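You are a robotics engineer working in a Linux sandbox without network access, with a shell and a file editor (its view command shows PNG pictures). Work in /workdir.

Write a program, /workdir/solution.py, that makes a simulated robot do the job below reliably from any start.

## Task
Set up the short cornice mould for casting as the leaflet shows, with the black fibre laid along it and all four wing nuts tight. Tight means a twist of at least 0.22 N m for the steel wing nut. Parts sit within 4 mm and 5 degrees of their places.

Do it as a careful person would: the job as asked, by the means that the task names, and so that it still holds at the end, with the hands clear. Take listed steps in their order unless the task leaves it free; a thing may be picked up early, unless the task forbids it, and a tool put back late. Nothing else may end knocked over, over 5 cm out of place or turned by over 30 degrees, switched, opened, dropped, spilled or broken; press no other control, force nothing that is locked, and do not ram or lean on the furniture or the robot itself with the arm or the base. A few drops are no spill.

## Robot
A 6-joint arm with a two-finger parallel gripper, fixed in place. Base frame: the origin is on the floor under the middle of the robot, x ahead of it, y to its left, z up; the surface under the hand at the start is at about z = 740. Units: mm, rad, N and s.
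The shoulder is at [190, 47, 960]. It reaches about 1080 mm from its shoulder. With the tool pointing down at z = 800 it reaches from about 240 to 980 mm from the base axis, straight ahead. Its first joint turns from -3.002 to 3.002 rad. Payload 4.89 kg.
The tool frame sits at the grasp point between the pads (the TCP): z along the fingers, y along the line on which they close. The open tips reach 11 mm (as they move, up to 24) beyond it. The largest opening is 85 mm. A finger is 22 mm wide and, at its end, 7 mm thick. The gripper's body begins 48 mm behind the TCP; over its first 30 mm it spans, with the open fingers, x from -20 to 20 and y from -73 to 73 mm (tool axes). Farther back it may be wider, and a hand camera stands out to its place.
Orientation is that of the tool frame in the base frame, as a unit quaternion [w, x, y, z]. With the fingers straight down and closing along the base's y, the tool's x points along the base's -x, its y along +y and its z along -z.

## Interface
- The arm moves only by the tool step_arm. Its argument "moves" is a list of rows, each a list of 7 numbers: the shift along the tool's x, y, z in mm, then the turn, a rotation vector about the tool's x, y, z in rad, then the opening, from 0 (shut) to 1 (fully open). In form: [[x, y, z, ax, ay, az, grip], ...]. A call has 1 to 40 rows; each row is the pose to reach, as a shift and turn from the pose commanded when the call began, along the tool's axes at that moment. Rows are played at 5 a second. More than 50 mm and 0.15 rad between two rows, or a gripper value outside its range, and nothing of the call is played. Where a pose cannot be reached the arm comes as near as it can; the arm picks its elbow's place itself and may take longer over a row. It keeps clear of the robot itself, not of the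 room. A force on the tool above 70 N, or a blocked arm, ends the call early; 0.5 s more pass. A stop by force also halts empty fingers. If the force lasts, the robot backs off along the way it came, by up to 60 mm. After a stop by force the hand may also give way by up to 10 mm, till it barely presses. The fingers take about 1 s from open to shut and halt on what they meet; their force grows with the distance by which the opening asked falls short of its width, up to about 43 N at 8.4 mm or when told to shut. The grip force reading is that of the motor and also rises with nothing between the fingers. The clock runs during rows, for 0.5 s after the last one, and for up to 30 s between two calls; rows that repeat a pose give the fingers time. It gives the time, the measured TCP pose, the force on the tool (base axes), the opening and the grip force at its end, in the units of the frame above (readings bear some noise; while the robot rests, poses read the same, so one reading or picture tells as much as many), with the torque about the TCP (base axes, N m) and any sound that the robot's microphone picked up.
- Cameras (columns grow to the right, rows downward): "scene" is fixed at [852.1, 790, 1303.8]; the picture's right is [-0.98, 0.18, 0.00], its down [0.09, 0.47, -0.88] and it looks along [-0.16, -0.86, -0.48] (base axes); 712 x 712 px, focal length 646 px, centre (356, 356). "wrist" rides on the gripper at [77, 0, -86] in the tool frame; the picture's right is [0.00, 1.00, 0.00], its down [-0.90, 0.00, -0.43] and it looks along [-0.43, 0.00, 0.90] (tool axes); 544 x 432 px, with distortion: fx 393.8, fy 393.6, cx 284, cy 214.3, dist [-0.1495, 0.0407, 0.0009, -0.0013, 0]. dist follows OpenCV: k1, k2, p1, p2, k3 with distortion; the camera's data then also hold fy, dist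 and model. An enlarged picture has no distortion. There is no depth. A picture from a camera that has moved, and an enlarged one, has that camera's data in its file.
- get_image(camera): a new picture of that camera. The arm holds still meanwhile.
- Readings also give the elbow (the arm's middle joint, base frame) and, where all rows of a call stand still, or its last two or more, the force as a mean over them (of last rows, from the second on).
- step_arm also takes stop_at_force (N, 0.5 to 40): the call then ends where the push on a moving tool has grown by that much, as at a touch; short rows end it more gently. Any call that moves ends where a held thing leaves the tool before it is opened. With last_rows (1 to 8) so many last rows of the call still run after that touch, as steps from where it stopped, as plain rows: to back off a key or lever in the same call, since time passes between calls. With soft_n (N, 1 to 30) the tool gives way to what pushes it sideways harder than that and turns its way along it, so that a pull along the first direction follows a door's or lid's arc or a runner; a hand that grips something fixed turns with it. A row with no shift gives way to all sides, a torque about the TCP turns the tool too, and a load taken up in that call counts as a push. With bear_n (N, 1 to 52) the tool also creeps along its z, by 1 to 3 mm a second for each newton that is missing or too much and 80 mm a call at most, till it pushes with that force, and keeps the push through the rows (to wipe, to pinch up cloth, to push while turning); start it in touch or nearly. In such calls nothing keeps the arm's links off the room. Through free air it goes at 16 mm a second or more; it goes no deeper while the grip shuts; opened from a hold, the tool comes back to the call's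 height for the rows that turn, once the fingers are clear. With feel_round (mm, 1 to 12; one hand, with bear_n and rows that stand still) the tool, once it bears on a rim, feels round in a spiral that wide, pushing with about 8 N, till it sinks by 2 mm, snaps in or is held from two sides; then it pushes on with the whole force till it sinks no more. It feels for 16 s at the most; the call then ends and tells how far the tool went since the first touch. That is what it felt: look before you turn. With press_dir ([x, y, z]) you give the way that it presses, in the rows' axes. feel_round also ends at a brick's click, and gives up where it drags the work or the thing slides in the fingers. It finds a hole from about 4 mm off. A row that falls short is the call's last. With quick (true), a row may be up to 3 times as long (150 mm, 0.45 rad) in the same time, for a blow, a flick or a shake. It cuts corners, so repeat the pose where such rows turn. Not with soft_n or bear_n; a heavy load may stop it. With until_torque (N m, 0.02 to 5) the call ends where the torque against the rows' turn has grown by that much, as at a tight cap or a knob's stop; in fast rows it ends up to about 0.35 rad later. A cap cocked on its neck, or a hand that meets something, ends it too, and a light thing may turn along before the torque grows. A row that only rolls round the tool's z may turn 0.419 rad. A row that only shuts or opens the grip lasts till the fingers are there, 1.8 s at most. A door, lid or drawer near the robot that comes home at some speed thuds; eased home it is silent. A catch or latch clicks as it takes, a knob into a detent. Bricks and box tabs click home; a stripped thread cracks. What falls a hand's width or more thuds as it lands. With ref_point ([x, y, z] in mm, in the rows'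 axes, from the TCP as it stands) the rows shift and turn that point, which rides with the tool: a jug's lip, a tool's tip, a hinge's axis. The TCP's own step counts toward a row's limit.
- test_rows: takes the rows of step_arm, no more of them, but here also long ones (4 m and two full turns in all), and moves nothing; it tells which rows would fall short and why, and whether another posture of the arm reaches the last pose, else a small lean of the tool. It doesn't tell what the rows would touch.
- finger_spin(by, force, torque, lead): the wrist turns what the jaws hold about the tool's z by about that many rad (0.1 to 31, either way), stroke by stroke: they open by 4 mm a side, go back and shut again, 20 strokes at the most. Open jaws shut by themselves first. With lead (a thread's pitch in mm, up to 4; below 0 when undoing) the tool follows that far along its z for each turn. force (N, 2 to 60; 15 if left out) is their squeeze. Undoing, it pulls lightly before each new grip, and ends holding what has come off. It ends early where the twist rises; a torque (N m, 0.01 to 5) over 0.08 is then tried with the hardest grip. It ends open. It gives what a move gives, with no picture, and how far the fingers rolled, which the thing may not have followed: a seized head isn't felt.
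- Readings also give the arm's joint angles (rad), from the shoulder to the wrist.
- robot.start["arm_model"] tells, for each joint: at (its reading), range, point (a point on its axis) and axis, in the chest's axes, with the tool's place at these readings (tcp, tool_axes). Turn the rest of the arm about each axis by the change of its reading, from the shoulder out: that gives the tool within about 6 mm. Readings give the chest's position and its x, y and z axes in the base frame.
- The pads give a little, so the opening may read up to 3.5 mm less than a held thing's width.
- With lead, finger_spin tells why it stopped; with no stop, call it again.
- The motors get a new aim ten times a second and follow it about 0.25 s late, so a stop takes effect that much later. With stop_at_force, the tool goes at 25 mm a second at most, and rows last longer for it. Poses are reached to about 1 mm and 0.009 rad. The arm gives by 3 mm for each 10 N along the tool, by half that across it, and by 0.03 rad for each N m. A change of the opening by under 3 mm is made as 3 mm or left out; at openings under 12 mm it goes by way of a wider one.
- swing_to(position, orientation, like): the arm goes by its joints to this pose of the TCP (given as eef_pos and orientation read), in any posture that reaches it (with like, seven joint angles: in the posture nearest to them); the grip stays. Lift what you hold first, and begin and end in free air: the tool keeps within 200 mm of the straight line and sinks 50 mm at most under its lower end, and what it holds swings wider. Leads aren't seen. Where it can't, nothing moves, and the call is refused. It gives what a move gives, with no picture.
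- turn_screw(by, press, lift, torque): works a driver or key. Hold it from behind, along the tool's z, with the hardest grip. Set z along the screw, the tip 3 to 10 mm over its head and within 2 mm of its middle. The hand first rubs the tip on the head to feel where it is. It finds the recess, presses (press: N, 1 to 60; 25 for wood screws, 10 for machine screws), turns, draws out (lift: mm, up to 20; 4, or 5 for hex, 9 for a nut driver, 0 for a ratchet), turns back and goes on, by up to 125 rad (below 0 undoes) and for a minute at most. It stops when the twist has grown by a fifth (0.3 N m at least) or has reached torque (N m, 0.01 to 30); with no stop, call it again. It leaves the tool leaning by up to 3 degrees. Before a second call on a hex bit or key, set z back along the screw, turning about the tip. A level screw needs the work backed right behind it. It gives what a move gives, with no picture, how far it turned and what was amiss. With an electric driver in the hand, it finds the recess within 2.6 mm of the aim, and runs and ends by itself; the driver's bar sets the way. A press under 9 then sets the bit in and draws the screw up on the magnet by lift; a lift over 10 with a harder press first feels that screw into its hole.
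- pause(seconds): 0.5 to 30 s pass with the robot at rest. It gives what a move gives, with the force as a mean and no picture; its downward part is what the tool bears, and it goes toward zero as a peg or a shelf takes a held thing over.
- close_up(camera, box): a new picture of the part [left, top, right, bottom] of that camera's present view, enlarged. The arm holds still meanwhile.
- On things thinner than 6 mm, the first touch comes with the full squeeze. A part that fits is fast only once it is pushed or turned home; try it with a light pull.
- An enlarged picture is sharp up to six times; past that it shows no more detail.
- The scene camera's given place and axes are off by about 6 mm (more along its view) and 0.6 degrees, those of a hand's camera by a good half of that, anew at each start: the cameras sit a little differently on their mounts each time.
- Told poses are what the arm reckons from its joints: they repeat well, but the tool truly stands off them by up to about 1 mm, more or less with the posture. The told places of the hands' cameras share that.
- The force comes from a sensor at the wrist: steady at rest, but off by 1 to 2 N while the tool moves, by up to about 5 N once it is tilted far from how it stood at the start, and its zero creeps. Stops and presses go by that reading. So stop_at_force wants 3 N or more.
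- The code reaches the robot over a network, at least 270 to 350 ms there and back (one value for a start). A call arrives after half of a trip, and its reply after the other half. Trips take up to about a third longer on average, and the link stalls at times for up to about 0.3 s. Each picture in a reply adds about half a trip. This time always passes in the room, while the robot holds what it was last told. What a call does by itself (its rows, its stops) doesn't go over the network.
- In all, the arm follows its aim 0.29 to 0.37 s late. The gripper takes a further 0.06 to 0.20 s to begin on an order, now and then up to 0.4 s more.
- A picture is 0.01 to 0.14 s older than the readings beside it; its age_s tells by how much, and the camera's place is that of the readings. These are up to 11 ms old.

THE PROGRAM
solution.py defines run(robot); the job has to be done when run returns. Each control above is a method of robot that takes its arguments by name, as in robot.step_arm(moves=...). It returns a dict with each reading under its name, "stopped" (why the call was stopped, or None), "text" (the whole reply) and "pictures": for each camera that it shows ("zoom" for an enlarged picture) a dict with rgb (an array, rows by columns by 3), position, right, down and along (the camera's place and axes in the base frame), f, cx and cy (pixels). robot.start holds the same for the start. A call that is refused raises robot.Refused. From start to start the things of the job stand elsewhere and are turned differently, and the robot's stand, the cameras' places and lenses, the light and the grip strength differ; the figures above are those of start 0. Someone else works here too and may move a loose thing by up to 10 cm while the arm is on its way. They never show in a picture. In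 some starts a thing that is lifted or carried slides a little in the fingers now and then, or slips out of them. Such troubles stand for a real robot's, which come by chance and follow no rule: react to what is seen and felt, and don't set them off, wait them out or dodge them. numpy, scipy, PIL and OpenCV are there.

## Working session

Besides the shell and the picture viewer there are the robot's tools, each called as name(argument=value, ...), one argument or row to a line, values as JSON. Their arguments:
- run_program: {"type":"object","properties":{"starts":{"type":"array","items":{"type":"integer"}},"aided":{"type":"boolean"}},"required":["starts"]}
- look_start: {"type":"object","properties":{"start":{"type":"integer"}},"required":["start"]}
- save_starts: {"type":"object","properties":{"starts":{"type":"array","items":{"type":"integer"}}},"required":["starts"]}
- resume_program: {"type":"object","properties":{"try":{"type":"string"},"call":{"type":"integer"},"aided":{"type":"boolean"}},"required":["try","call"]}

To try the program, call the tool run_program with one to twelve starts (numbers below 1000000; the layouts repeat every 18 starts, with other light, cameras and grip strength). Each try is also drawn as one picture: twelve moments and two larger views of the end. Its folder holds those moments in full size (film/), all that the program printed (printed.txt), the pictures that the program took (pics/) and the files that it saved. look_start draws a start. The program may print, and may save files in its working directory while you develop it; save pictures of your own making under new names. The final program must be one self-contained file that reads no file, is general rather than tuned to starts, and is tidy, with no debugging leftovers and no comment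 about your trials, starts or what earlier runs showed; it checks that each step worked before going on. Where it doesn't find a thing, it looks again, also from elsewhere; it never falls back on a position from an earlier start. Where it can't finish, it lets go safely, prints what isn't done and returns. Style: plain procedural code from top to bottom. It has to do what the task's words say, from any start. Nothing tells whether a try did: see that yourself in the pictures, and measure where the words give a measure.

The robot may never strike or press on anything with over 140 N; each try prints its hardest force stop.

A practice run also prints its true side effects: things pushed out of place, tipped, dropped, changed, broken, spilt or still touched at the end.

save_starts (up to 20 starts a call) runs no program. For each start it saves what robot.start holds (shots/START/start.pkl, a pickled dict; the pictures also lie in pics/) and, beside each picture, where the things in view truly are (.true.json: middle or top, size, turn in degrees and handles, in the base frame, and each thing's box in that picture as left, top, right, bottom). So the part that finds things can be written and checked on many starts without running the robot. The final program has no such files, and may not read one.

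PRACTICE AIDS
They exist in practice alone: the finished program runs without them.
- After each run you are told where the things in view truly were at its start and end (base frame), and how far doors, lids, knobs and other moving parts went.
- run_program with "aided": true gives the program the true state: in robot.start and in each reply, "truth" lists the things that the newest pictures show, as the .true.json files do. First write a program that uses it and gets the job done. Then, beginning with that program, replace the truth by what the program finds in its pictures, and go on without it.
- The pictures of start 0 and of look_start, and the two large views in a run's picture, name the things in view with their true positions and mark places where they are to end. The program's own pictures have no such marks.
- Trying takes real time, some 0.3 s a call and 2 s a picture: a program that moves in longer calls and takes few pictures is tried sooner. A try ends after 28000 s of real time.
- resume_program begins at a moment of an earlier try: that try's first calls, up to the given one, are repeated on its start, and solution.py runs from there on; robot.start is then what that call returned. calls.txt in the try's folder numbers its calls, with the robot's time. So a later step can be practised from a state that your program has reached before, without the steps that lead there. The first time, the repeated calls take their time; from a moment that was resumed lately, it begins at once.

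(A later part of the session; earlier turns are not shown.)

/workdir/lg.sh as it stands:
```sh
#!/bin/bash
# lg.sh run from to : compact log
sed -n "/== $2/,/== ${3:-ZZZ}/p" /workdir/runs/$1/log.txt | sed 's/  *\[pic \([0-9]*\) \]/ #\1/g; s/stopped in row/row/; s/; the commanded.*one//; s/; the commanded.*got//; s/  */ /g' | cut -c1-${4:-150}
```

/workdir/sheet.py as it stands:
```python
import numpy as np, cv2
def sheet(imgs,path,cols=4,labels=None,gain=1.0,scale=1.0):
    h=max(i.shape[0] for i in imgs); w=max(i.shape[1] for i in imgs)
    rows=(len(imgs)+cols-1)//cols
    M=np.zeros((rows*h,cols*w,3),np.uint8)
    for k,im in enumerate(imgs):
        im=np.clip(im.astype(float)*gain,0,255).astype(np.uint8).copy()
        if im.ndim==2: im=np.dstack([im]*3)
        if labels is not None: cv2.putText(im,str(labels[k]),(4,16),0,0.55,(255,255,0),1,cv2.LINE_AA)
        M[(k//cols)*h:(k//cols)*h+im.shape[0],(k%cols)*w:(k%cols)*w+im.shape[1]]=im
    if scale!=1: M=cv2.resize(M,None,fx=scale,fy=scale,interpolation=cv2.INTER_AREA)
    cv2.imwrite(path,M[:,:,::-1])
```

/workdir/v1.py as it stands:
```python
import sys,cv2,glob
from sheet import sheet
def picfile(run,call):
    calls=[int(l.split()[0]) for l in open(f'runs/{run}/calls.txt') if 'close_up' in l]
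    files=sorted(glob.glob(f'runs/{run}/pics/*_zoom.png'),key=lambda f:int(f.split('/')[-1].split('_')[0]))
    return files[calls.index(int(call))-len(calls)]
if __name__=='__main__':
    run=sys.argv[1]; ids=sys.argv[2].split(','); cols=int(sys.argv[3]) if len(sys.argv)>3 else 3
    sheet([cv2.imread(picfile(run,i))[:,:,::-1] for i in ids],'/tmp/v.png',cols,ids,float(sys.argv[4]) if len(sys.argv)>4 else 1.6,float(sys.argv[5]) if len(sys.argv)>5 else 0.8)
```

```bash
cd /workdir; ./lg.sh 029_start2 far_right_wing left_end 130 | grep -vE 'stroke|wings|tighten|depth|presence \[\]' | head -75; cat > v2.py <<'E'
import cv2,sys
from v1 import picfile
from sheet import sheet
L=[(a.split(':')[0],int(i)) for a in sys.argv[2:] for i in a.split(':')[1].split(',')]
cols,gain,scale=[float(x) for x in sys.argv[1].split(',')]
sheet([cv2.imread(picfile(r,i))[:,:,::-1] for r,i in L],'/tmp/v.png',int(cols),[f'{r[4:]} {i}' for r,i in L],gain,scale)
E
python3 v2.py 4,1.7,0.6 029_start3:449,476,487,489 029_start7:432,458,467,469
```

```text
== far_right_wing_nut call 203 t=392 cpu=22
 pick nut cost 1.3 at [541.9 -82.7 -10.7] open 61 lean 0.0 G [ 0. 16.2 14.5] [ 0. -1. -0.]
 #206 refit nut 0.96 [0. 0.3 0.5] [0. 9.7 0.1]
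 down True [-0.2 -0.1 0.2] [ 0.2 -0.2 0.1]
 shut 40.8 [ 0.1 -0.1 0.1]
 #211 in hand nut 0.92 [ 0.2 1.6 -0.6] [13.1 0.6 0.7] w 40.8
 in hand nut 0.92 [0.3 0.6 0.1] [16.6 0.5 0.7] w 40.8
 #214 in hand nut 0.93 [0.3 0.4 0.2] [19.6 0.5 0.9] w 40.8
 #216 in hand nut 0.95 [ 0.1 0.1 -0.1] [ 0.8 -1. 0.8] w 40.8
 set down [-0.7 0.2 0.3] [ 0.9 -1.6 -1.6] None
 pick nut cost 1.5 at [ 0. -75. 42.] open 53 lean 0.0 G [ 0. 0. 29.5] [ 0. 0. -1.]
 #223 refit nut 0.95 [-0.7 1.2 0.4] [-0. 0. -8.7]
 down True [-0.3 -0.8 -0. ] [ 0.4 -0.2 0.6]
 shut 40.8 [ 0.2 -0. 0.5]
 #230 in hand nut 0.99 [0.2 0.2 1.3] [-16. 0.4 -1.7] w 40.8
 in hand nut 1.0 [ 0.3 -0.3 0.5] [-16.6 0.3 -1.8] w 40.8
 #233 in hand nut 1.0 [ 0.3 -0.3 0.5] [-13.5 0.1 -1.7] w 40.8
 #235 in hand nut 0.99 [ 0. -0.1 -0.1] [-3.7 0.2 -0.8] w 40.8
 #237 in hand nut 0.99 [0. 0. 0.] [-1.9 -0.7 -0.7] w 40.8
 nut over [ 0.1 -0. 6.2] j6 -2.798
 lower -4 [0.7 0.4 0.5] [0.2 0.1 0.1] [0. 0. 0.] True
 pressed 0.5370506653897564 [-4.8 0.3 2.6]
 turned [ 0.4 0.2 -1. ] [-3. 1.8 2.6] [0.1 0.1 0. ]
 pull -0.9572771196799295 [-3.8 -0.6 -1.2]
 pull -0.9589463033133825 [-2.3 1. -3.6]
 #319 see nut 0.94 [-0.4 -0. 0.3] [ 0. -0. 91.6]
== near_left_wing_nut call 319 t=615 cpu=23
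 pick nut cost 1.4 at [ 409.3 -176.6 -11.5] open 61 lean 0.0 G [ 0. 16.2 14.5] [ 0. -1. -0.]
 #322 refit nut 0.96 [-0. 0.7 -1.3] [-0.3 -0.8 -0.1]
 down True [-0.4 0.4 -0.1] [ 0.3 -0.1 -0.2]
 shut 40.8 [0.2 0.1 0.1]
 #329 in hand nut 0.98 [-0.2 1.8 1.1] [-9.8 -4.3 -2.4] w 40.8
 in hand nut 0.98 [-0.2 0.5 -0.1] [-10.8 -4.4 -2.4] w 40.8
 STOPPED 331 row 4: the held thing left the tool
 LOST nut 21.6 row 4: the held thing left the tool [ 409.7 -175.7 74.1]
 look again nut
 #333 #335 #337 found nut 0.74 0.71 [ 350.2 -162.1 -11.3] up [ 0. 1. -0.]
 pick nut cost 2.4 at [ 350.2 -162.1 -11.3] open 50 lean 0.0 G [ 0. 16.2 14.5] [ 0. -1. -0.]
 #340 refit nut 0.67 [ 0.7 -0.1 -0.8] [ 0.2 -41.9 -0.2]
 down True [ 0.2 0.2 -0.4] [ 0.5 -0.1 -0.1]
 shut 40.8 [ 0.3 0.1 -0.1]
 #344 in hand nut 0.96 [-0.2 4.8 0.4] [454.6 -5.8 5.5] w 40.8
 SLID nut 344 0.96 [-0.1 0.5 4.8] [454.6 -5.8 5.5]
 in hand nut 0.96 [-0.3 2.1 -2. ] [454.9 -6.3 3.6] w 40.8
 SLID nut 344 0.96 [ 1.6 -1.3 2.1] [454.9 -6.3 3.6]
 #347 in hand nut 0.96 [-0.3 1.9 -2.1] [442.2 -9.6 6. ] w 40.8
 SLID nut 347 0.96 [ 1.6 -1.4 1.9] [442.2 -9.6 6. ]
 #349 in hand nut 0.98 [-0.1 0.2 -0.1] [30.5 -0.2 0.1] w 40.8
 set down [ 0. 0.3 -0.3] [ 0.2 0. -0.4] None
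 pick nut cost 2.6 at [ 380.7 -102.9 -10.8] open 61 lean 0.0 G [-0. 18.7 22.3] [ 0. -0.9 -0.5]
 #356 refit nut 0.99 [-0.1 0.4 -0.7] [-0.2 12.3 0. ]
 down True [-0. 0.4 0. ] [-0.7 -1.4 -0.3]
 shut 40.8 [-0.5 -1.4 -0.6]
 #360 in hand nut 0.99 [ 0.2 0.9 -0.2] [-21.8 6.6 -0.3] w 40.8
 in hand nut 1.0 [ 0.2 0.2 -0.2] [-18.9 6.7 -0.3] w 40.8
 #363 in hand nut 0.99 [ 0.2 -0.2 -0.2] [-23.8 6.6 -0.3] w 40.8
 #365 in hand nut 0.98 [-0. -0.2 -0. ] [-11.2 0.8 -0.1] w 40.8
 set down [0.4 0.4 0.4] [ 0.4 -0.8 -1.3] None
 pick nut cost 1.5 at [ 0. -75. 42.] open 53 lean 0.0 G [ 0. 0. 29.5] [ 0. 0. -1.]
 #372 refit nut 0.96 [0.3 2.3 0.4] [ 0. -0.1 10.9]
 down True [ 1. -0.2 0. ] [ 0.2 0. -0.1]
 shut 40.8 [ 0.2 -0.1 0.1]
 #376 in hand nut 0.99 [0.2 0.6 1.2] [-15.2 1.8 0.6] w 40.8
 in hand nut 1.0 [ 0.2 -0.1 0.3] [-15.8 2. 0.6] w 40.8
 #379 in hand nut 1.0 [ 0.3 -0.2 0.2] [-13.2 1.9 0.4] w 40.8
 #381 in hand nut 1.0 [0. 0. 0.] [-0.3 0.1 0. ] w 40.8
 #383 in hand nut 0.99 [ 0. -0.1 -0.1] [-2.1 0. 0.1] w 40.8
 nut over [0.6 0.3 5.4] j6 -2.794
 lower -4 [1.1 0.9 0.4] [ 0.4 -0.4 0.3] [0. 0.1 0. ] True
 pressed 0.41804149784729816 [ 2.5 -1.5 1.8]
 turned [ 1. 0.8 -1.1] [ 0.2 -0.8 0.2] [0. 0. 0.]
 pull -1.069696314007274 [ 0.3 -0.5 -2.3]
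 pull -1.069696314007274 [ 0. -0.2 -5.4]
 #463 see nut 0.9 [-0. -0.2 0.5] [-0. -0. 42.6]
== near_right_wing_nut call 463 t=881 cpu=25
```

View /tmp/v.png

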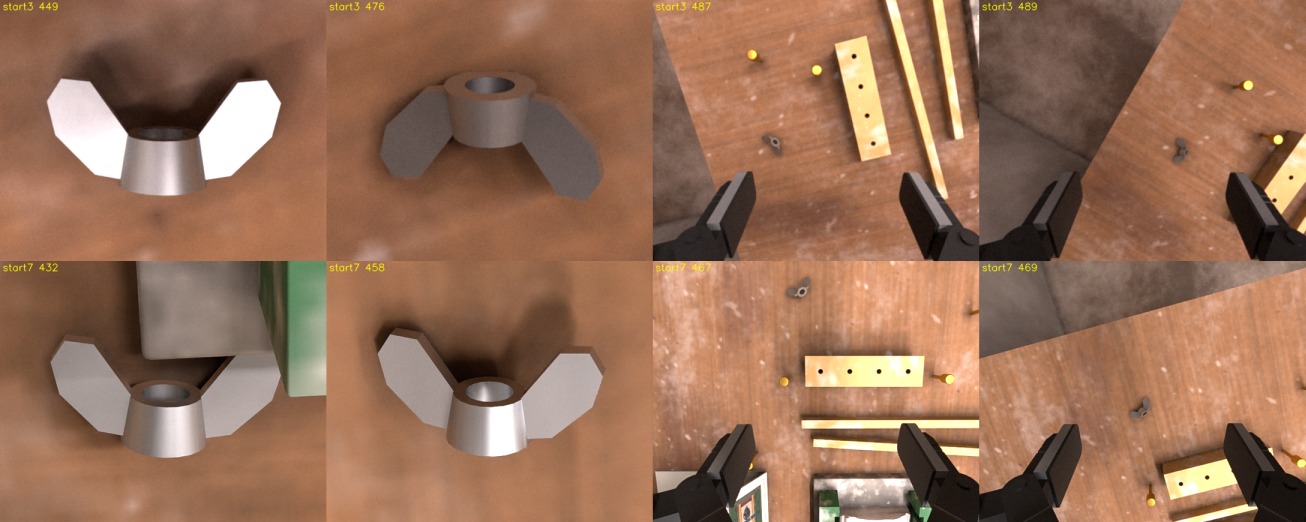

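```bash
cd /workdir; ./lg.sh 029_start4 near_left_wing near_right_wing 130 | grep -vE 'stroke|wings|tighten|depth|presence \[\]' | head -24; ./lg.sh 029_start4 right_bridge far_left_pin 130 | grep -vE 'depth|presence \[\]' | head -24;  echo; ./lg.sh 029_start5 near_left_wing near_right_wing 130 | grep -vE 'SLID|stroke|wings|tighten|depth|presence \[\]' | head -24; echo; ./lg.sh 029_start8 right_fibre far_lath 130 | grep -vE 'SLID|depth|presence \[\]' | head -40
```

```text
== near_left_wing_nut call 308 t=611 cpu=26
 pick nut cost 1.3 at [482. 179. -10.7] open 61 lean 0.0 G [ 0. 16.2 14.5] [ 0. -1. -0.]
 #311 refit nut 0.96 [-0.2 0.4 0.4] [-0.3 5.8 0. ]
 down True [-0.5 -0.2 0.2] [-0.3 0.8 0.4]
 shut 40.9 [-0.3 0.7 0.5]
 #318 in hand nut 0.99 [-0.1 1.1 0.5] [-14.6 1.7 1.8] w 40.9
 in hand nut 0.99 [-0.1 0.3 -0.2] [-15. 1.7 1.8] w 40.9
 #321 in hand nut 0.98 [-0.1 0.2 -0.2] [-18.3 2.1 2.1] w 40.9
 #323 in hand nut 0.97 [-0.1 -0.4 -0.1] [-43.9 4.8 3.8] w 40.9
 set down [-1.7 1.3 -0.7] [ 1.3 -2.3 1.2] None
 pick nut cost 1.4 at [ -0. -75. 42.] open 53 lean 0.0 G [ 0. 0. 29.5] [ 0. 0. -1.]
 #329 presence [('nut', 0.56)]
 #330 refit nut 0.99 [-2.3 3.3 0.4] [ 0.2 0.2 91.5]
 down True [ 0.6 0. -0.1] [-0.6 -0.1 0.4]
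 shut 40.9 [-0.3 -0.1 0.5]
 #335 in hand nut 0.97 [-0.1 -0.3 1.2] [13.7 -0.5 -0.7] w 40.9
 in hand nut 0.97 [-0.1 0.2 0.4] [14.2 -0.5 -0.7] w 40.9
 #338 in hand nut 1.0 [-0.1 0.3 0.3] [11.5 -0.9 -0.2] w 40.9
 #340 in hand nut 1.0 [-0. -0.1 0.2] [-0.5 -0.1 -0.5] w 40.9
 #342 in hand nut 0.98 [-0. 0.1 -0.1] [ 2. -0. -0.4] w 40.9
 nut over [0.4 0.1 5.9] j6 -2.796
 lower -4 [-0.5 -0.1 1.6] [ 0.1 -0.5 0.1] [-0. -0.1 0. ] True
 pressed 1.5052428770994766 [ 0.6 -0.2 2.1]
 turned [0.4 0.9 0. ] [ 4. -2.1 -0.6] [ 0. -0.2 0. ]
== right_bridge call 1044 t=1892 cpu=55
 pick bridge cost 1.0 at [-260.5 27.2 -17.4] open 38 lean 0.0 G [ 0. 0. 37.9] [ 0. 0. -1.]
 #1047 refit bridge 0.96 [-0.1 0.1 0. ] [0. 0.3 2.4]
 down True [0. 0. 0.3] [-1.1 -0.1 -0.4]
 shut 18.2 [-1.1 -0.2 -0.1]
 #1055 in hand bridge 0.95 [0.1 0.1 0.3] [-1.9 1.2 0.4] w 18.2
 STOPPED 1056 row 4: the held thing left the tool
 SOUND 1056 heard: thud
 LOST bridge 0.0 row 4: the held thing left the tool [-143. 42.9 112.7]
 look again bridge
 #1058 #1060 #1062 found bridge 0.58 0.41 [-221.7 24.9 -18. ] up [-0. 0. 1.]
 #1064 #1066 #1068 #1070 #1072 #1074 #1076 #1078 #1080 #1082 found bridge 0.54 0.49 [-226.1 28.8 -17.9] up [0. 0. 1.]
 pick bridge cost 3.7 at [-226.1 28.8 -17.9] open 27 lean 0.0 G [-3. 0. 44.9] [ 0.2 0. -1. ]
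 #1085 refit bridge 0.59 [-3.5 -1.3 1.9] [-58.4 56.9 13.8]
 down True [ 0.1 -0.6 -0.2] [-0.6 -1.5 1.3]
 shut 0.0 [-0.8 -1.4 1.3]
 retire None
 look again bridge
 #1094 #1096 #1098 found bridge 0.58 0.39 [-226.1 39.4 -17.6] up [-0. 0. 1.]
 #1100 #1102 #1104 #1106 #1108 #1110 #1112 #1114 #1116 #1118 found bridge 0.53 0.48 [-226.1 28.7 -18.1] up [0. 0. 1.]
 pick bridge cost 3.7 at [-226.1 28.7 -18.1] open 27 lean 0.0 G [-3. 0. 44.9] [ 0.2 -0. -1. ]
 #1121 refit bridge 0.45 [-1.2 -0.1 -3.1] [-4.1 24.4 13.7]
 look again bridge
 #1124 #1126 #1128 found bridge 0.58 0.43 [-225.3 24.6 -17.6] up [-0. 0. 1.]

== near_left_wing_nut call 299 t=576 cpu=23
 pick nut cost 12.3 at [494.9 62.5 -11. ] open 39 lean 0.0 G [-3. 19.6 9.5] [ 0.2 -1. -0. ]
 #302 refit nut 0.98 [ 0.7 0.3 -0.8] [ -0.2 -16.8 0.5]
 down True [0.2 0.9 0.6] [0.9 0. 1.3]
 shut 15.7 [0.9 0. 2.6]
 #308 in hand nut 0.96 [-0.7 2.1 0.4] [-0.1 4.5 -9.9] w 15.7
 in hand nut 0.96 [0.2 1.2 0.3] [ -0.3 3.8 -15.1] w 15.7
 #311 in hand nut 1.0 [0.5 0.9 0.3] [ -0.2 3.8 -18.5] w 15.7
 #313 in hand nut 0.99 [ 0.3 -0.3 0.1] [-0.5 3. 4.2] w 15.7
 set down [ 3.8 1.3 -1.9] [ 0.2 -0.7 3.5] None
 look again nut
 #320 #322 #324 found nut 0.84 0.78 [ 518.3 -129.6 -10.9] up [0. 1. 0.]
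 pick nut cost 1.3 at [ 518.3 -129.6 -10.9] open 61 lean 0.0 G [ 0. 16.2 14.5] [ 0. -1. -0.]
 #327 refit nut 0.68 [1.1 0. 0.7] [ -0. -42.8 0.1]
 down True [0.4 0.1 0.2] [ 1.3 -1. 2.3]
 shut 40.0 [ 1.2 -1.3 2.3]
 #333 in hand nut 0.7 [-0.1 5.7 -3.9] [-34.1 -32.5 11. ] w 40.0
 in hand nut 0.71 [-0.3 0.9 -1.1] [-84. -19.3 30.3] w 40.0
 #336 in hand nut 0.66 [-0.4 0.4 -0.4] [-75.8 -5.9 0.3] w 40.0
 #338 in hand nut 0.78 [-0.4 -7.3 3.3] [-592.2 -23.5 -30.6] w 39.7
 set down [-1.5 1.8 -0.1] [ 1.2 -1.8 0.4] None
 pick nut cost 1.5 at [ 0. -75. 42.] open 53 lean 0.0 G [ 0. 0. 29.5] [ 0. 0. -1.]
 #344 presence [('nut', 0.0)]
 look again nut

== right_fibre_wad call 690 t=1313 cpu=29
 pick wad cost 13.2 at [-369.8 166.6 -17.6] open 76.0 lean 0.0 G [ 0.1 -4.6 25.2] [-0.4 0.4 -0.9]
 #693 refit wad 0.79 [ 0.7 -0.4 0.1] [0. 0.1 3.8]
 down True [-0.7 0.7 -0.6] [-0.2 -0.1 -1.2]
 shut 42.4 [-0.4 -0.1 -0.5]
 #698 in hand wad 0.9 [-1.5 -1.1 1.9] [ 80.7 -12.3 -260.1] w 42.4
 in hand wad 0.91 [-1.7 -1. 1.8] [ 73.6 -15.2 -261.6] w 42.4
 #701 in hand wad 0.84 [-1.2 -0.5 1.1] [ 34.8 -35.7 -305.3] w 42.4
 #703 in hand wad 0.86 [-0.2 -0.1 0. ] [ 6.3 -0.2 2.7] w 42.4
 set down [ 1.6 -0.3 2.2] [-0.3 0.6 -0.5] row 6: the force on the tool changed by as much as was asked
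 look again wad
 #710 #712 #714 found wad 0.87 0.94 [-361.5 -209.4 -17.4] up [-0. 0. 1.]
 pick wad cost 1.1 at [-361.5 -209.4 -17.4] open 60.0 lean 0.0 G [-9. 0. 25.1] [ 0. 0. -1.]
 #717 refit wad 0.94 [-0.5 0.1 0.2] [-0. 0.1 25.5]
 down True [ 0.1 -0.1 0. ] [ 0. -0.3 -0.8]
 shut 33.6 [ 0.1 -0.5 -0.5]
 retire None
 look again wad
 #726 #728 #730 found wad 0.86 0.95 [-361. -209.4 -17.5] up [-0. 0. 1.]
 pick wad cost 1.1 at [-361. -209.4 -17.5] open 60.0 lean 0.0 G [-9. 0. 25.1] [ 0. 0. -1.]
 #733 refit wad 0.91 [-0.8 0.2 0.4] [-0. -0.3 9.5]
 down True [0.6 0.4 0.1] [ 0. -0.7 -0.7]
 shut 33.6 [ 0.1 -0.8 -0.3]
 retire None
 look again wad
 #743 #745 #747 found wad 0.86 0.87 [-361. -209.2 -17.5] up [-0. 0. 1.]
 pick wad cost 1.5 at [-361. -209.2 -17.5] open 60.0 lean 0.0 G [-11.7 0. 26.7] [ 0.2 0. -1. ]
 #750 refit wad 0.91 [-0.8 0.4 0.2] [-0. -0. 1.]
 down True [-0.3 0.6 -0.1] [ 0.8 -1. -1.5]
 shut 33.6 [ 0.8 -1.1 -1.1]
 retire None
 look again wad
 #761 #763 #765 found wad 0.85 0.94 [-361.1 -208.8 -17.4] up [-0. 0. 1.]
 pick wad cost 1.5 at [-361.1 -208.8 -17.4] open 60.0 lean 0.0 G [-6.3 0. 26.7] [-0.2 0. -1. ]
 #768 refit wad 0.92 [-0.4 0.1 0.5] [-0. -0.3 1.4]
 down True [-0.1 -0.3 -0.5] [ 0.5 -0.5 -0.7]
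 shut 34.0 [ 0.1 -0.6 0.9]
 retire None
 look again wad
 #777 #779 #781 found wad 0.86 0.93 [-361.1 -209.2 -17.6] up [-0. 0. 1.]
```

```bash
cd /workdir && ls && wc -l src/*.py
```

```text
__pycache__
ba.py
ba0.pkl
cfg.json
d0.pkl
data
dev.py
ed.py
keep_029.py
lg.sh
lib.py
m1.pkl
m1.py
m2.py
mk.sh
pics
rect.py
runs
sheet.py
shots
solution.py
src
start0
t1.py
t10.py
t11.py
t12.py
t13.py
t14.py
t15.py
t2.py
t3.py
t4.py
t5.py
t6.py
t7.py
t8.py
t9.py
v
v1.py
v2.py
x1.py
x10.py
x11.py
x2.py
x20.py
x3.py
x4.py
x5.py
x6.py
x7.py
x8.py
x9.py
x_common.py
x_dev.py
   69 src/a_geometry.py
  116 src/b_shapes.py
  157 src/c_fit.py
  192 src/d_arm.py
  257 src/e_find.py
  156 src/f_move.py
  220 src/g_plan.py
  215 src/h_look.py
  242 src/i_handle.py
  140 src/j_nut.py
   42 src/k_run.py
 1806 total
```

```bash
cd /workdir && cat src/a_geometry.py src/b_shapes.py src/c_fit.py
```

```text
import math
from types import SimpleNamespace

import cv2
import numpy as np
from scipy.spatial.transform import Rotation

EX, EY, EZ = np.eye(3)


# ---------------------------------------------------------------- frames

def unit(v):
    return v / np.linalg.norm(v, axis=-1, keepdims=True)


def turn(vector):
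    return Rotation.from_rotvec(vector).as_matrix()


def turn_of(matrix):
    return Rotation.from_matrix(matrix[:3, :3]).as_rotvec()


def frame(origin=(0, 0, 0), axes=np.eye(3)):
    pose = np.eye(4)
    pose[:3, :3] = axes
    pose[:3, 3] = origin
    return pose


def shift(x, y, z):
    return frame((x, y, z))


def spin(axis, angle):
    return frame(axes=turn(axis * angle))


def inverse(pose):
    return frame(-pose[:3, :3].T @ pose[:3, 3], pose[:3, :3].T)


def carry(pose, points):
    return np.asarray(points, float) @ pose[:3, :3].T + pose[:3, 3]


def moved(pose, offset):
    """The pose shifted along the base axes."""
    return frame(offset) @ pose


def heading(vector):
    return np.arctan2(vector[1], vector[0])


def wrap(angle, period=2 * np.pi):
    return (angle + period / 2) % period - period / 2


def apart(a, b):
    """Distance and angle between two poses."""
    return np.linalg.norm(a[:3, 3] - b[:3, 3]), np.linalg.norm(turn_of(inverse(a) @ b))


def blend(a, b, share):
    return frame(a[:3, 3] + share * (b[:3, 3] - a[:3, 3]),
                 a[:3, :3] @ turn(share * turn_of(inverse(a) @ b)))


# ---------------------------------------------------------------- shapes
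# A shape lists straight edges (ends and the normals of the two faces), rings
# (centre, axis, radius, hollow), cones (two centres, two radii), the points that
# span a rounded body, and the boxes (low and high corner) that fill it.

def prism(outline, axis, low, high):
    """Outward edges of an anticlockwise outline drawn out along an axis."""
    u, v, w = np.roll(np.eye(3), -axis - 1, axis=0)
    bends = [a * u + b * v for a, b in outline]
    edges = []
    for before, here, after in zip(np.roll(bends, 1, 0), bends, np.roll(bends, -1, 0)):
        side, last = unit(np.cross(after - here, w)), unit(np.cross(here - before, w))
        edges.append((here + low * w, after + low * w, side, -w))
        edges.append((here + high * w, after + high * w, side, w))
        if np.cross(last, side) @ w > 0:
            edges.append((here + low * w, here + high * w, last, side))
    return edges


def rectangle(a, b):
    return [(-a, -b), (a, -b), (a, b), (-a, b)]


def mirrored(half):
    """An outline from its right half, given from bottom to top."""
    return list(half) + [(-a, b) for a, b in reversed(half)]


def box(x, y, z):
    """Corners of a box; a single number stands for a span from minus to plus."""
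    return np.array([(-s, s) if np.isscalar(s) else sorted(s) for s in (x, y, z)], float).T


def corners(boxes):
    picks = np.indices((2, 2, 2)).reshape(3, -1).T
    return boxes[:, picks, [0, 1, 2]]


def shape(edges=(), rings=(), cones=(), boxes=(), body=()):
    return {"edges": np.array(edges, float).reshape(-1, 4, 3), "rings": list(rings), "cones": list(cones),
            "body": np.array(body, float), "boxes": np.array(boxes, float).reshape(-1, 2, 3)}


def point(x, y, z):
    return np.array([x, y, z], float)


SIDES = (-1, 1)
STUD_X, STUD_Y, STUD_TOP = 108.3, 75.0, 48.0
PEG_X, GROOVE_X, NOTCH_Y, PIN_Y = 50.0, 157.1, 41.1, 20.0
PLATE, RULE_TOP, NOTCH_Z, BRIDGE_TOP = 18.0, 42.0, 36.0, 30.0
STUDS = [point(a * STUD_X, b * STUD_Y, STUD_TOP) for a in SIDES for b in SIDES]
WING = [(7.3, 1.2), (12.1, 1.9), (19.1, 9.0), (20.6, 15.1), (18.0, 19.1), (12.9, 18.7), (6.2, 9.3)]
# A wad's oval cross-sections: x, slant, y, half width, z, half height.
OVALS = [(-36.7, -1.1, -0.5, 7.5, 5.1, 2.8), (-32.4, -0.9, -1.8, 15.0, 5.4, 7.6), (-21.7, 3.5, -0.1, 20.1, 3.4, 20.1),
         (-7.5, 4.7, 0.1, 22.2, 4.3, 17.7), (6.2, 3.3, -0.6, 19.2, 3.3, 19.4), (26.6, 4.1, -1.9, 7.3, 10.4, 8.3),
         (36.5, 0.9, -0.2, 3.9, 5.5, 2.1)]
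TEARDROP = [(x + side * slant, y + side * width) for side in SIDES for x, slant, y, width, _, _ in OVALS[::-side]]
SLOPE = point(0, np.cos(np.pi / 3), np.sin(np.pi / 3))
SHEET = [point(a * 210, 0, 6) + b * SLOPE for a, b in ((-1, 0), (1, 0), (1, 300), (-1, 300))]

SHAPES = {
    "bed": shape(
        prism(rectangle(200, 100), 2, -PLATE, 0),
        [(s, EZ, 3.2, False) for s in STUDS]
        + [(point(a * 190.8, b * 50, 0.1), EZ, 4.0, False) for a in SIDES for b in SIDES],
        [(s * (1, 1, 0), s - EZ, 3.9, 3.9) for s in STUDS],
        [box(200, 100, (-PLATE, 0)), box(150, 59, (0, 24)), box(150, 36, (0, 32))]
        + [box(4, 4, (-STUD_TOP, 0)) + s for s in STUDS]),
    "rule": shape(
        prism(mirrored([(180, -15), (180, 15), (164, 15), (164, 8), (150.3, 8), (150.3, 15)]),
              2, 0, RULE_TOP),
        [(point(a * STUD_X, 0, z), n * EZ, 4.6, True) for a in SIDES for z, n in ((RULE_TOP, 1), (0, -1))]
        + [(point(a * PEG_X, 0, 54), EZ, 2.1, False) for a in SIDES],
        [(point(a * PEG_X, 0, RULE_TOP), point(a * PEG_X, 0, 53), 3, 3) for a in SIDES],
        [box(150.3, 15, (0, RULE_TOP)), box(180, (-15, 8), (0, RULE_TOP))]
        + [box((a * 164, a * 180), 15, (0, RULE_TOP)) for a in SIDES]
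        + [box(3, 3, (RULE_TOP, 54)) + a * PEG_X * EX for a in SIDES]),
    "grooves": shape(
        [(point(a * x, y, RULE_TOP), point(a * u, v, RULE_TOP), EZ, EZ) for a in SIDES
         for x, y, u, v in ((150.3, 14, 150.3, 9), (151.3, 8, 163, 8), (164, 9, 164, 14))]),
    "stop": shape(
        prism([(b, a) for a, b in reversed(mirrored(
            [(65, 0), (65, 48), (49.3, 48), (49.3, NOTCH_Z), (32.9, NOTCH_Z), (32.9, 48)]))], 1, -6, 6),
        boxes=[box(65, 6, (0, NOTCH_Z)), box(33, 6, (0, 48))]
        + [box((a * 49, a * 65), 6, (0, 48)) for a in SIDES]),
    "lath": shape(prism(rectangle(174, 7), 2, 0, 20), boxes=[box(174, 7, (0, 20))]),
    "bridge": shape(
        prism([(b, a) for a, b in reversed(mirrored(
            [(60, 16), (60, 0), (87, 0), (87, BRIDGE_TOP)]))], 1, -9, 9),
        [(point(a * x, 0, z), n * EZ, r, True) for a in SIDES for x, r, low in ((STUD_Y, 3.8, 0), (PIN_Y, 3.2, 16))
         for z, n in ((BRIDGE_TOP, 1), (low, -1))],
        boxes=[box(87, 9, (16, BRIDGE_TOP))] + [box((a * 60, a * 87), 9, (0, 16)) for a in SIDES]),
    "pin": shape(
        rings=[(47 * EZ, EZ, 6.5, False), (32 * EZ, -EZ, 6.9, False), (0 * EZ, -EZ, 2.8, False)],
        cones=[(0 * EZ, 32 * EZ, 3, 3), (32 * EZ, 46 * EZ, 7, 7)],
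        boxes=[box(3, 3, (0, 32)), box(7, 7, (32, 47))]),
    "nut": shape(
        [e for a in SIDES for e in prism([(z, a * x) for x, z in WING[::-a]], 1, -1.5, 1.5)],
        [(0 * EZ, -EZ, 7.5, False), (0 * EZ, -EZ, 4.2, True), (9.4 * EZ, EZ, 6.2, False), (9.4 * EZ, EZ, 4.2, True)],
        [(0 * EZ, 9.4 * EZ, 7.5, 6.2)],
        [box(6.5, 6.5, (0, 9.4))] + [box((a * 6, a * 20.6), 1.5, (2, 19)) for a in SIDES]),
    "wad": shape(
        body=[(x + slant * np.cos(a), y + width * np.cos(a), np.clip(z + height * np.sin(a), 0.5, 19.5))
              for x, slant, y, width, z, height in OVALS for a in np.arange(12) * np.pi / 6],
        boxes=[box((-36, 22), 12, (0, 15)), box((-26, 6), 19, (0, 12)), box((-24, 10), 13, (0, 19)),
               box((22, 37), 6, (0, 12))]),
    "rack": shape(prism(rectangle(85, 21), 2, 0, 40), boxes=[box(85, 21, (0, 40))]),
    "berth": shape(boxes=[box(330, (135, 450), (-PLATE, 120)), box(330, (200, 450), (-PLATE, 270))]),
    "leaflet": shape(
        [(a, b, -SLOPE * EY, EZ) for a, b in zip(SHEET, np.roll(SHEET, -1, 0))],
        boxes=[box(211, (0, 220), (0, 6))]
        + [box(211, (y, y + 16), (y * 1.73, y * 1.73 + 26)) for y in range(0, 150, 10)] + [box(20, (100, 220), (0, 200))]),
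}


# ---------------------------------------------------------------- fitting shapes to pictures

def project(view, points):
    """Pixels and depths of points given in the base frame."""
    local = carry(inverse(view["eye"]), points)
    depth = np.maximum(local[..., 2:], 1.0)
    return local[..., :2] / depth * view["f"] + view["centre"], local[..., 2]


def rays(view, pixels):
    flat = (np.asarray(pixels, float) - view["centre"]) / view["f"]
    return np.concatenate([flat, np.ones_like(flat[..., :1])], -1) @ view["eye"][:3, :3].T


def on_level(view, pixels, z):
    way, eye = rays(view, pixels), view["eye"][:3, 3]
    return eye + way * (z - eye[2]) / np.minimum(way[..., 2:], -1e-3)


def in_picture(view, pixels, margin=0):
    size = np.array(view["rgb"].shape[1::-1]) - 1
    return np.all((pixels >= margin) & (pixels <= size - margin), axis=-1)


def sample(image, pixels):
    grid = pixels.reshape(len(pixels), -1, 2).astype(np.float32)
    values = cv2.remap(image, grid, None, cv2.INTER_LINEAR, borderMode=cv2.BORDER_REPLICATE)
    return values.reshape(pixels.shape[:-1] + image.shape[2:])


def hidden(eye, points, boxes, grow=0.0):
    """Which points have one of the boxes between them and the eye."""
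    if not len(boxes):
        return np.zeros(len(points), bool)
    way = (points - eye)[:, None, None, :]
    way = np.where(abs(way) < 1e-9, 1e-9, way)
    t = (boxes + np.array([[-grow], [grow]]) - eye) / way
    enter, leave = t.min(2).max(2), t.max(2).min(2)
    return ((enter < leave) & (enter < 1) & (leave > 0)).any(1)


def outline(form, eye, spacing):
    """Points and directions along the edges of a shape that an eye sees."""
    points, ways = [np.zeros((0, 3))], [np.zeros((0, 3))]

    def line(a, b, gap):
        count = max(2, int(np.linalg.norm(b - a) / gap))
        points.append(a + np.outer((np.arange(count) + 0.5) / count, b - a))
        ways.append(np.tile(unit(b - a), (count, 1)))

    for a, b, one, other in form["edges"]:
        if max(one @ (eye - a), other @ (eye - a)) > 0:
            line(a, b, spacing * np.clip(np.linalg.norm(b - a) / 40, 0.4, 1.5))
    for centre, axis, radius, hollow in form["rings"]:
        angles = np.arange(24) * np.pi / 12
        first = unit(np.cross(axis, (0.6, 0.8, 0.0)))
        spokes = np.outer(np.cos(angles), first) + np.outer(np.sin(angles), np.cross(axis, first))
        sight = unit(eye - centre)
        seen = np.full(24, axis @ sight > 0.15) | ((spokes @ sight > 0.15) & (not hollow))
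        points.append(centre + radius * spokes[seen])
        ways.append(np.cross(axis, spokes[seen]))
    for a, b, ra, rb in form["cones"]:
        side = np.cross(unit(b - a), unit(eye - a))
        if np.linalg.norm(side) > 0.15:
            for sign in SIDES:
                line(a + sign * ra * unit(side), b + sign * rb * unit(side), spacing * 0.6)
    if len(form["body"]):
        sights = unit(form["body"] - eye)
        across = np.linalg.svd(sights)[2]
        flat = sights @ across[1:].T / (sights @ across[:1].T)
        rim = form["body"][cv2.convexHull(flat.astype(np.float32), returnPoints=False)[:, 0]]
        for a, b in zip(rim, np.roll(rim, -1, 0)):
            line(a, b, spacing)
        return np.vstack(points), np.vstack(ways)
    points, ways = np.vstack(points), np.vstack(ways)
    seen = ~hidden(eye, points + 2 * unit(eye - points), form["boxes"], -0.3)
    return points[seen], ways[seen]


def find_edges(form, pose, view, reach, blockers):
    """For points on a shape's outline: the strongest colour steps within reach (mm) across it."""
    eye = view["eye"][:3, 3]
    local = carry(inverse(pose), eye)
    points, ways = outline(form, local, np.clip(10 * np.linalg.norm(local) / view["f"], 1.5, 6))
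    world = carry(pose, points)
    pixels, depth = project(view, world)
    along = project(view, carry(pose, points + 0.1 * ways))[0] - pixels
    scale = view["f"] / np.maximum(depth, 1)
    keep = (depth > 30) & in_picture(view, pixels, 5) & (np.linalg.norm(along, axis=1) > 0.015 * scale)
    for place, boxes, grow in blockers + view["blockers"]:
        back = inverse(place)
        keep[keep] = ~hidden(carry(back, eye), carry(back, world[keep]), boxes, grow)
    if keep.sum() < 3:
        return None
    points, pixels, scale, along = points[keep], pixels[keep], scale[keep], unit(along[keep])
    across = along[:, ::-1] * (1, -1)
    pitch = np.maximum(reach * scale / 14, 0.5)
    steps = pitch[:, None] * np.arange(-17, 18)
    spots = pixels[:, None] + steps[..., None] * across[:, None]
    colours = sum(sample(view["soft"], spots + k * along[:, None]) for k in (-3, -1.5, 0, 1.5, 3)) / 5
    slope = np.linalg.norm(colours[:, 2:] - colours[:, :-2], axis=2) / np.minimum(2 * pitch[:, None], 3)
    left, middle, right = slope[:, :-2], slope[:, 1:-1], slope[:, 2:]
    peaks = np.where((middle > left) & (middle >= right), middle, 0)
    offsets = steps[:, 2:-2] + pitch[:, None] * 0.5 * (left - right) / np.minimum(left - 2 * middle + right, -1e-6)
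    order = np.argsort(-peaks, axis=1)[:, :4]
    peaks, offsets = np.take_along_axis(peaks, order, 1), np.take_along_axis(offsets, order, 1)
    strength = peaks ** 2 / (peaks ** 2 + EDGE_STEP ** 2) * np.sqrt(peaks / (peaks[:, :1] + 1e-6))
    return {"view": view, "points": points, "across": across, "scale": scale, "strength": strength,
            "found": np.sum(pixels * across, 1)[:, None] + offsets}


EDGE_STEP = 3.0


def edge_terms(edge, pose, mount):
    """Misses (mm) of the found steps, and their slopes by the pose and by the camera's mount."""
    view = edge["view"]
    relative = inverse(view["eye"] @ mount) @ pose
    local = carry(relative, edge["points"])
    flat = local[:, :2] / local[:, 2:]
    place = np.sum((flat * view["f"] + view["centre"]) * edge["across"], 1)
    slope = np.c_[edge["across"], -np.sum(flat * edge["across"], 1)]
    own = slope @ relative[:3, :3]
    rows = np.c_[own, np.cross(edge["points"], own), -slope, -np.cross(local, slope)]
    return (edge["found"] - place[:, None]) / edge["scale"][:, None], rows


def fit(form, pose, views, give, reaches=(4, 2, 1), blockers=(), mount_give=None):
    """Fit a shape's edges to pictures.

    give is how far the pose may be off: three shifts and three turns along its own axes.
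    Returns the pose, the share of the outline that was found, and a correction of the
    camera's mount (where mount_give allows one).
    """
    give = np.maximum(np.r_[give, np.zeros(6) if mount_give is None else mount_give], 1e-7)
    total, mount, share = np.zeros(12), np.eye(4), 0.0
    for reach in reaches:
        edges = [find_edges(form, pose, dict(view, eye=view["eye"] @ mount), reach, list(blockers))
                 for view in views]
        edges = [dict(edge, view=view) for edge, view in zip(edges, views) if edge]
        if not edges:
            return pose, 0.0, mount
        strength = np.vstack([edge["strength"] for edge in edges])
        pixel = 1 / np.concatenate([edge["scale"] for edge in edges])[:, None]
        for spread in reach * np.array([0.6, 0.5, 0.4, 0.3, 0.25, 0.2, 0.2]):
            misses, rows = (np.vstack(part) for part in zip(*[edge_terms(e, pose, mount) for e in edges]))
            weight = strength * np.exp(-0.5 * misses ** 2 / (spread ** 2 + (0.6 * pixel) ** 2))
            weight = weight / (weight.sum(1, keepdims=True) + 0.3) / (0.5 ** 2 + pixel ** 2)
            normal = rows.T @ (rows * weight.sum(1, keepdims=True)) + np.diag(give ** -2)
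            step = np.linalg.solve(normal, rows.T @ np.sum(weight * misses, 1) - total / give ** 2)
            total += step
            pose = pose @ frame(step[:3], turn(step[3:6]))
            mount = mount @ frame(step[6:9], turn(step[9:]))
        share = np.mean(((abs(misses) < 0.35 + pixel) & (strength > 0.25)).any(1))
    return pose, share, mount
```

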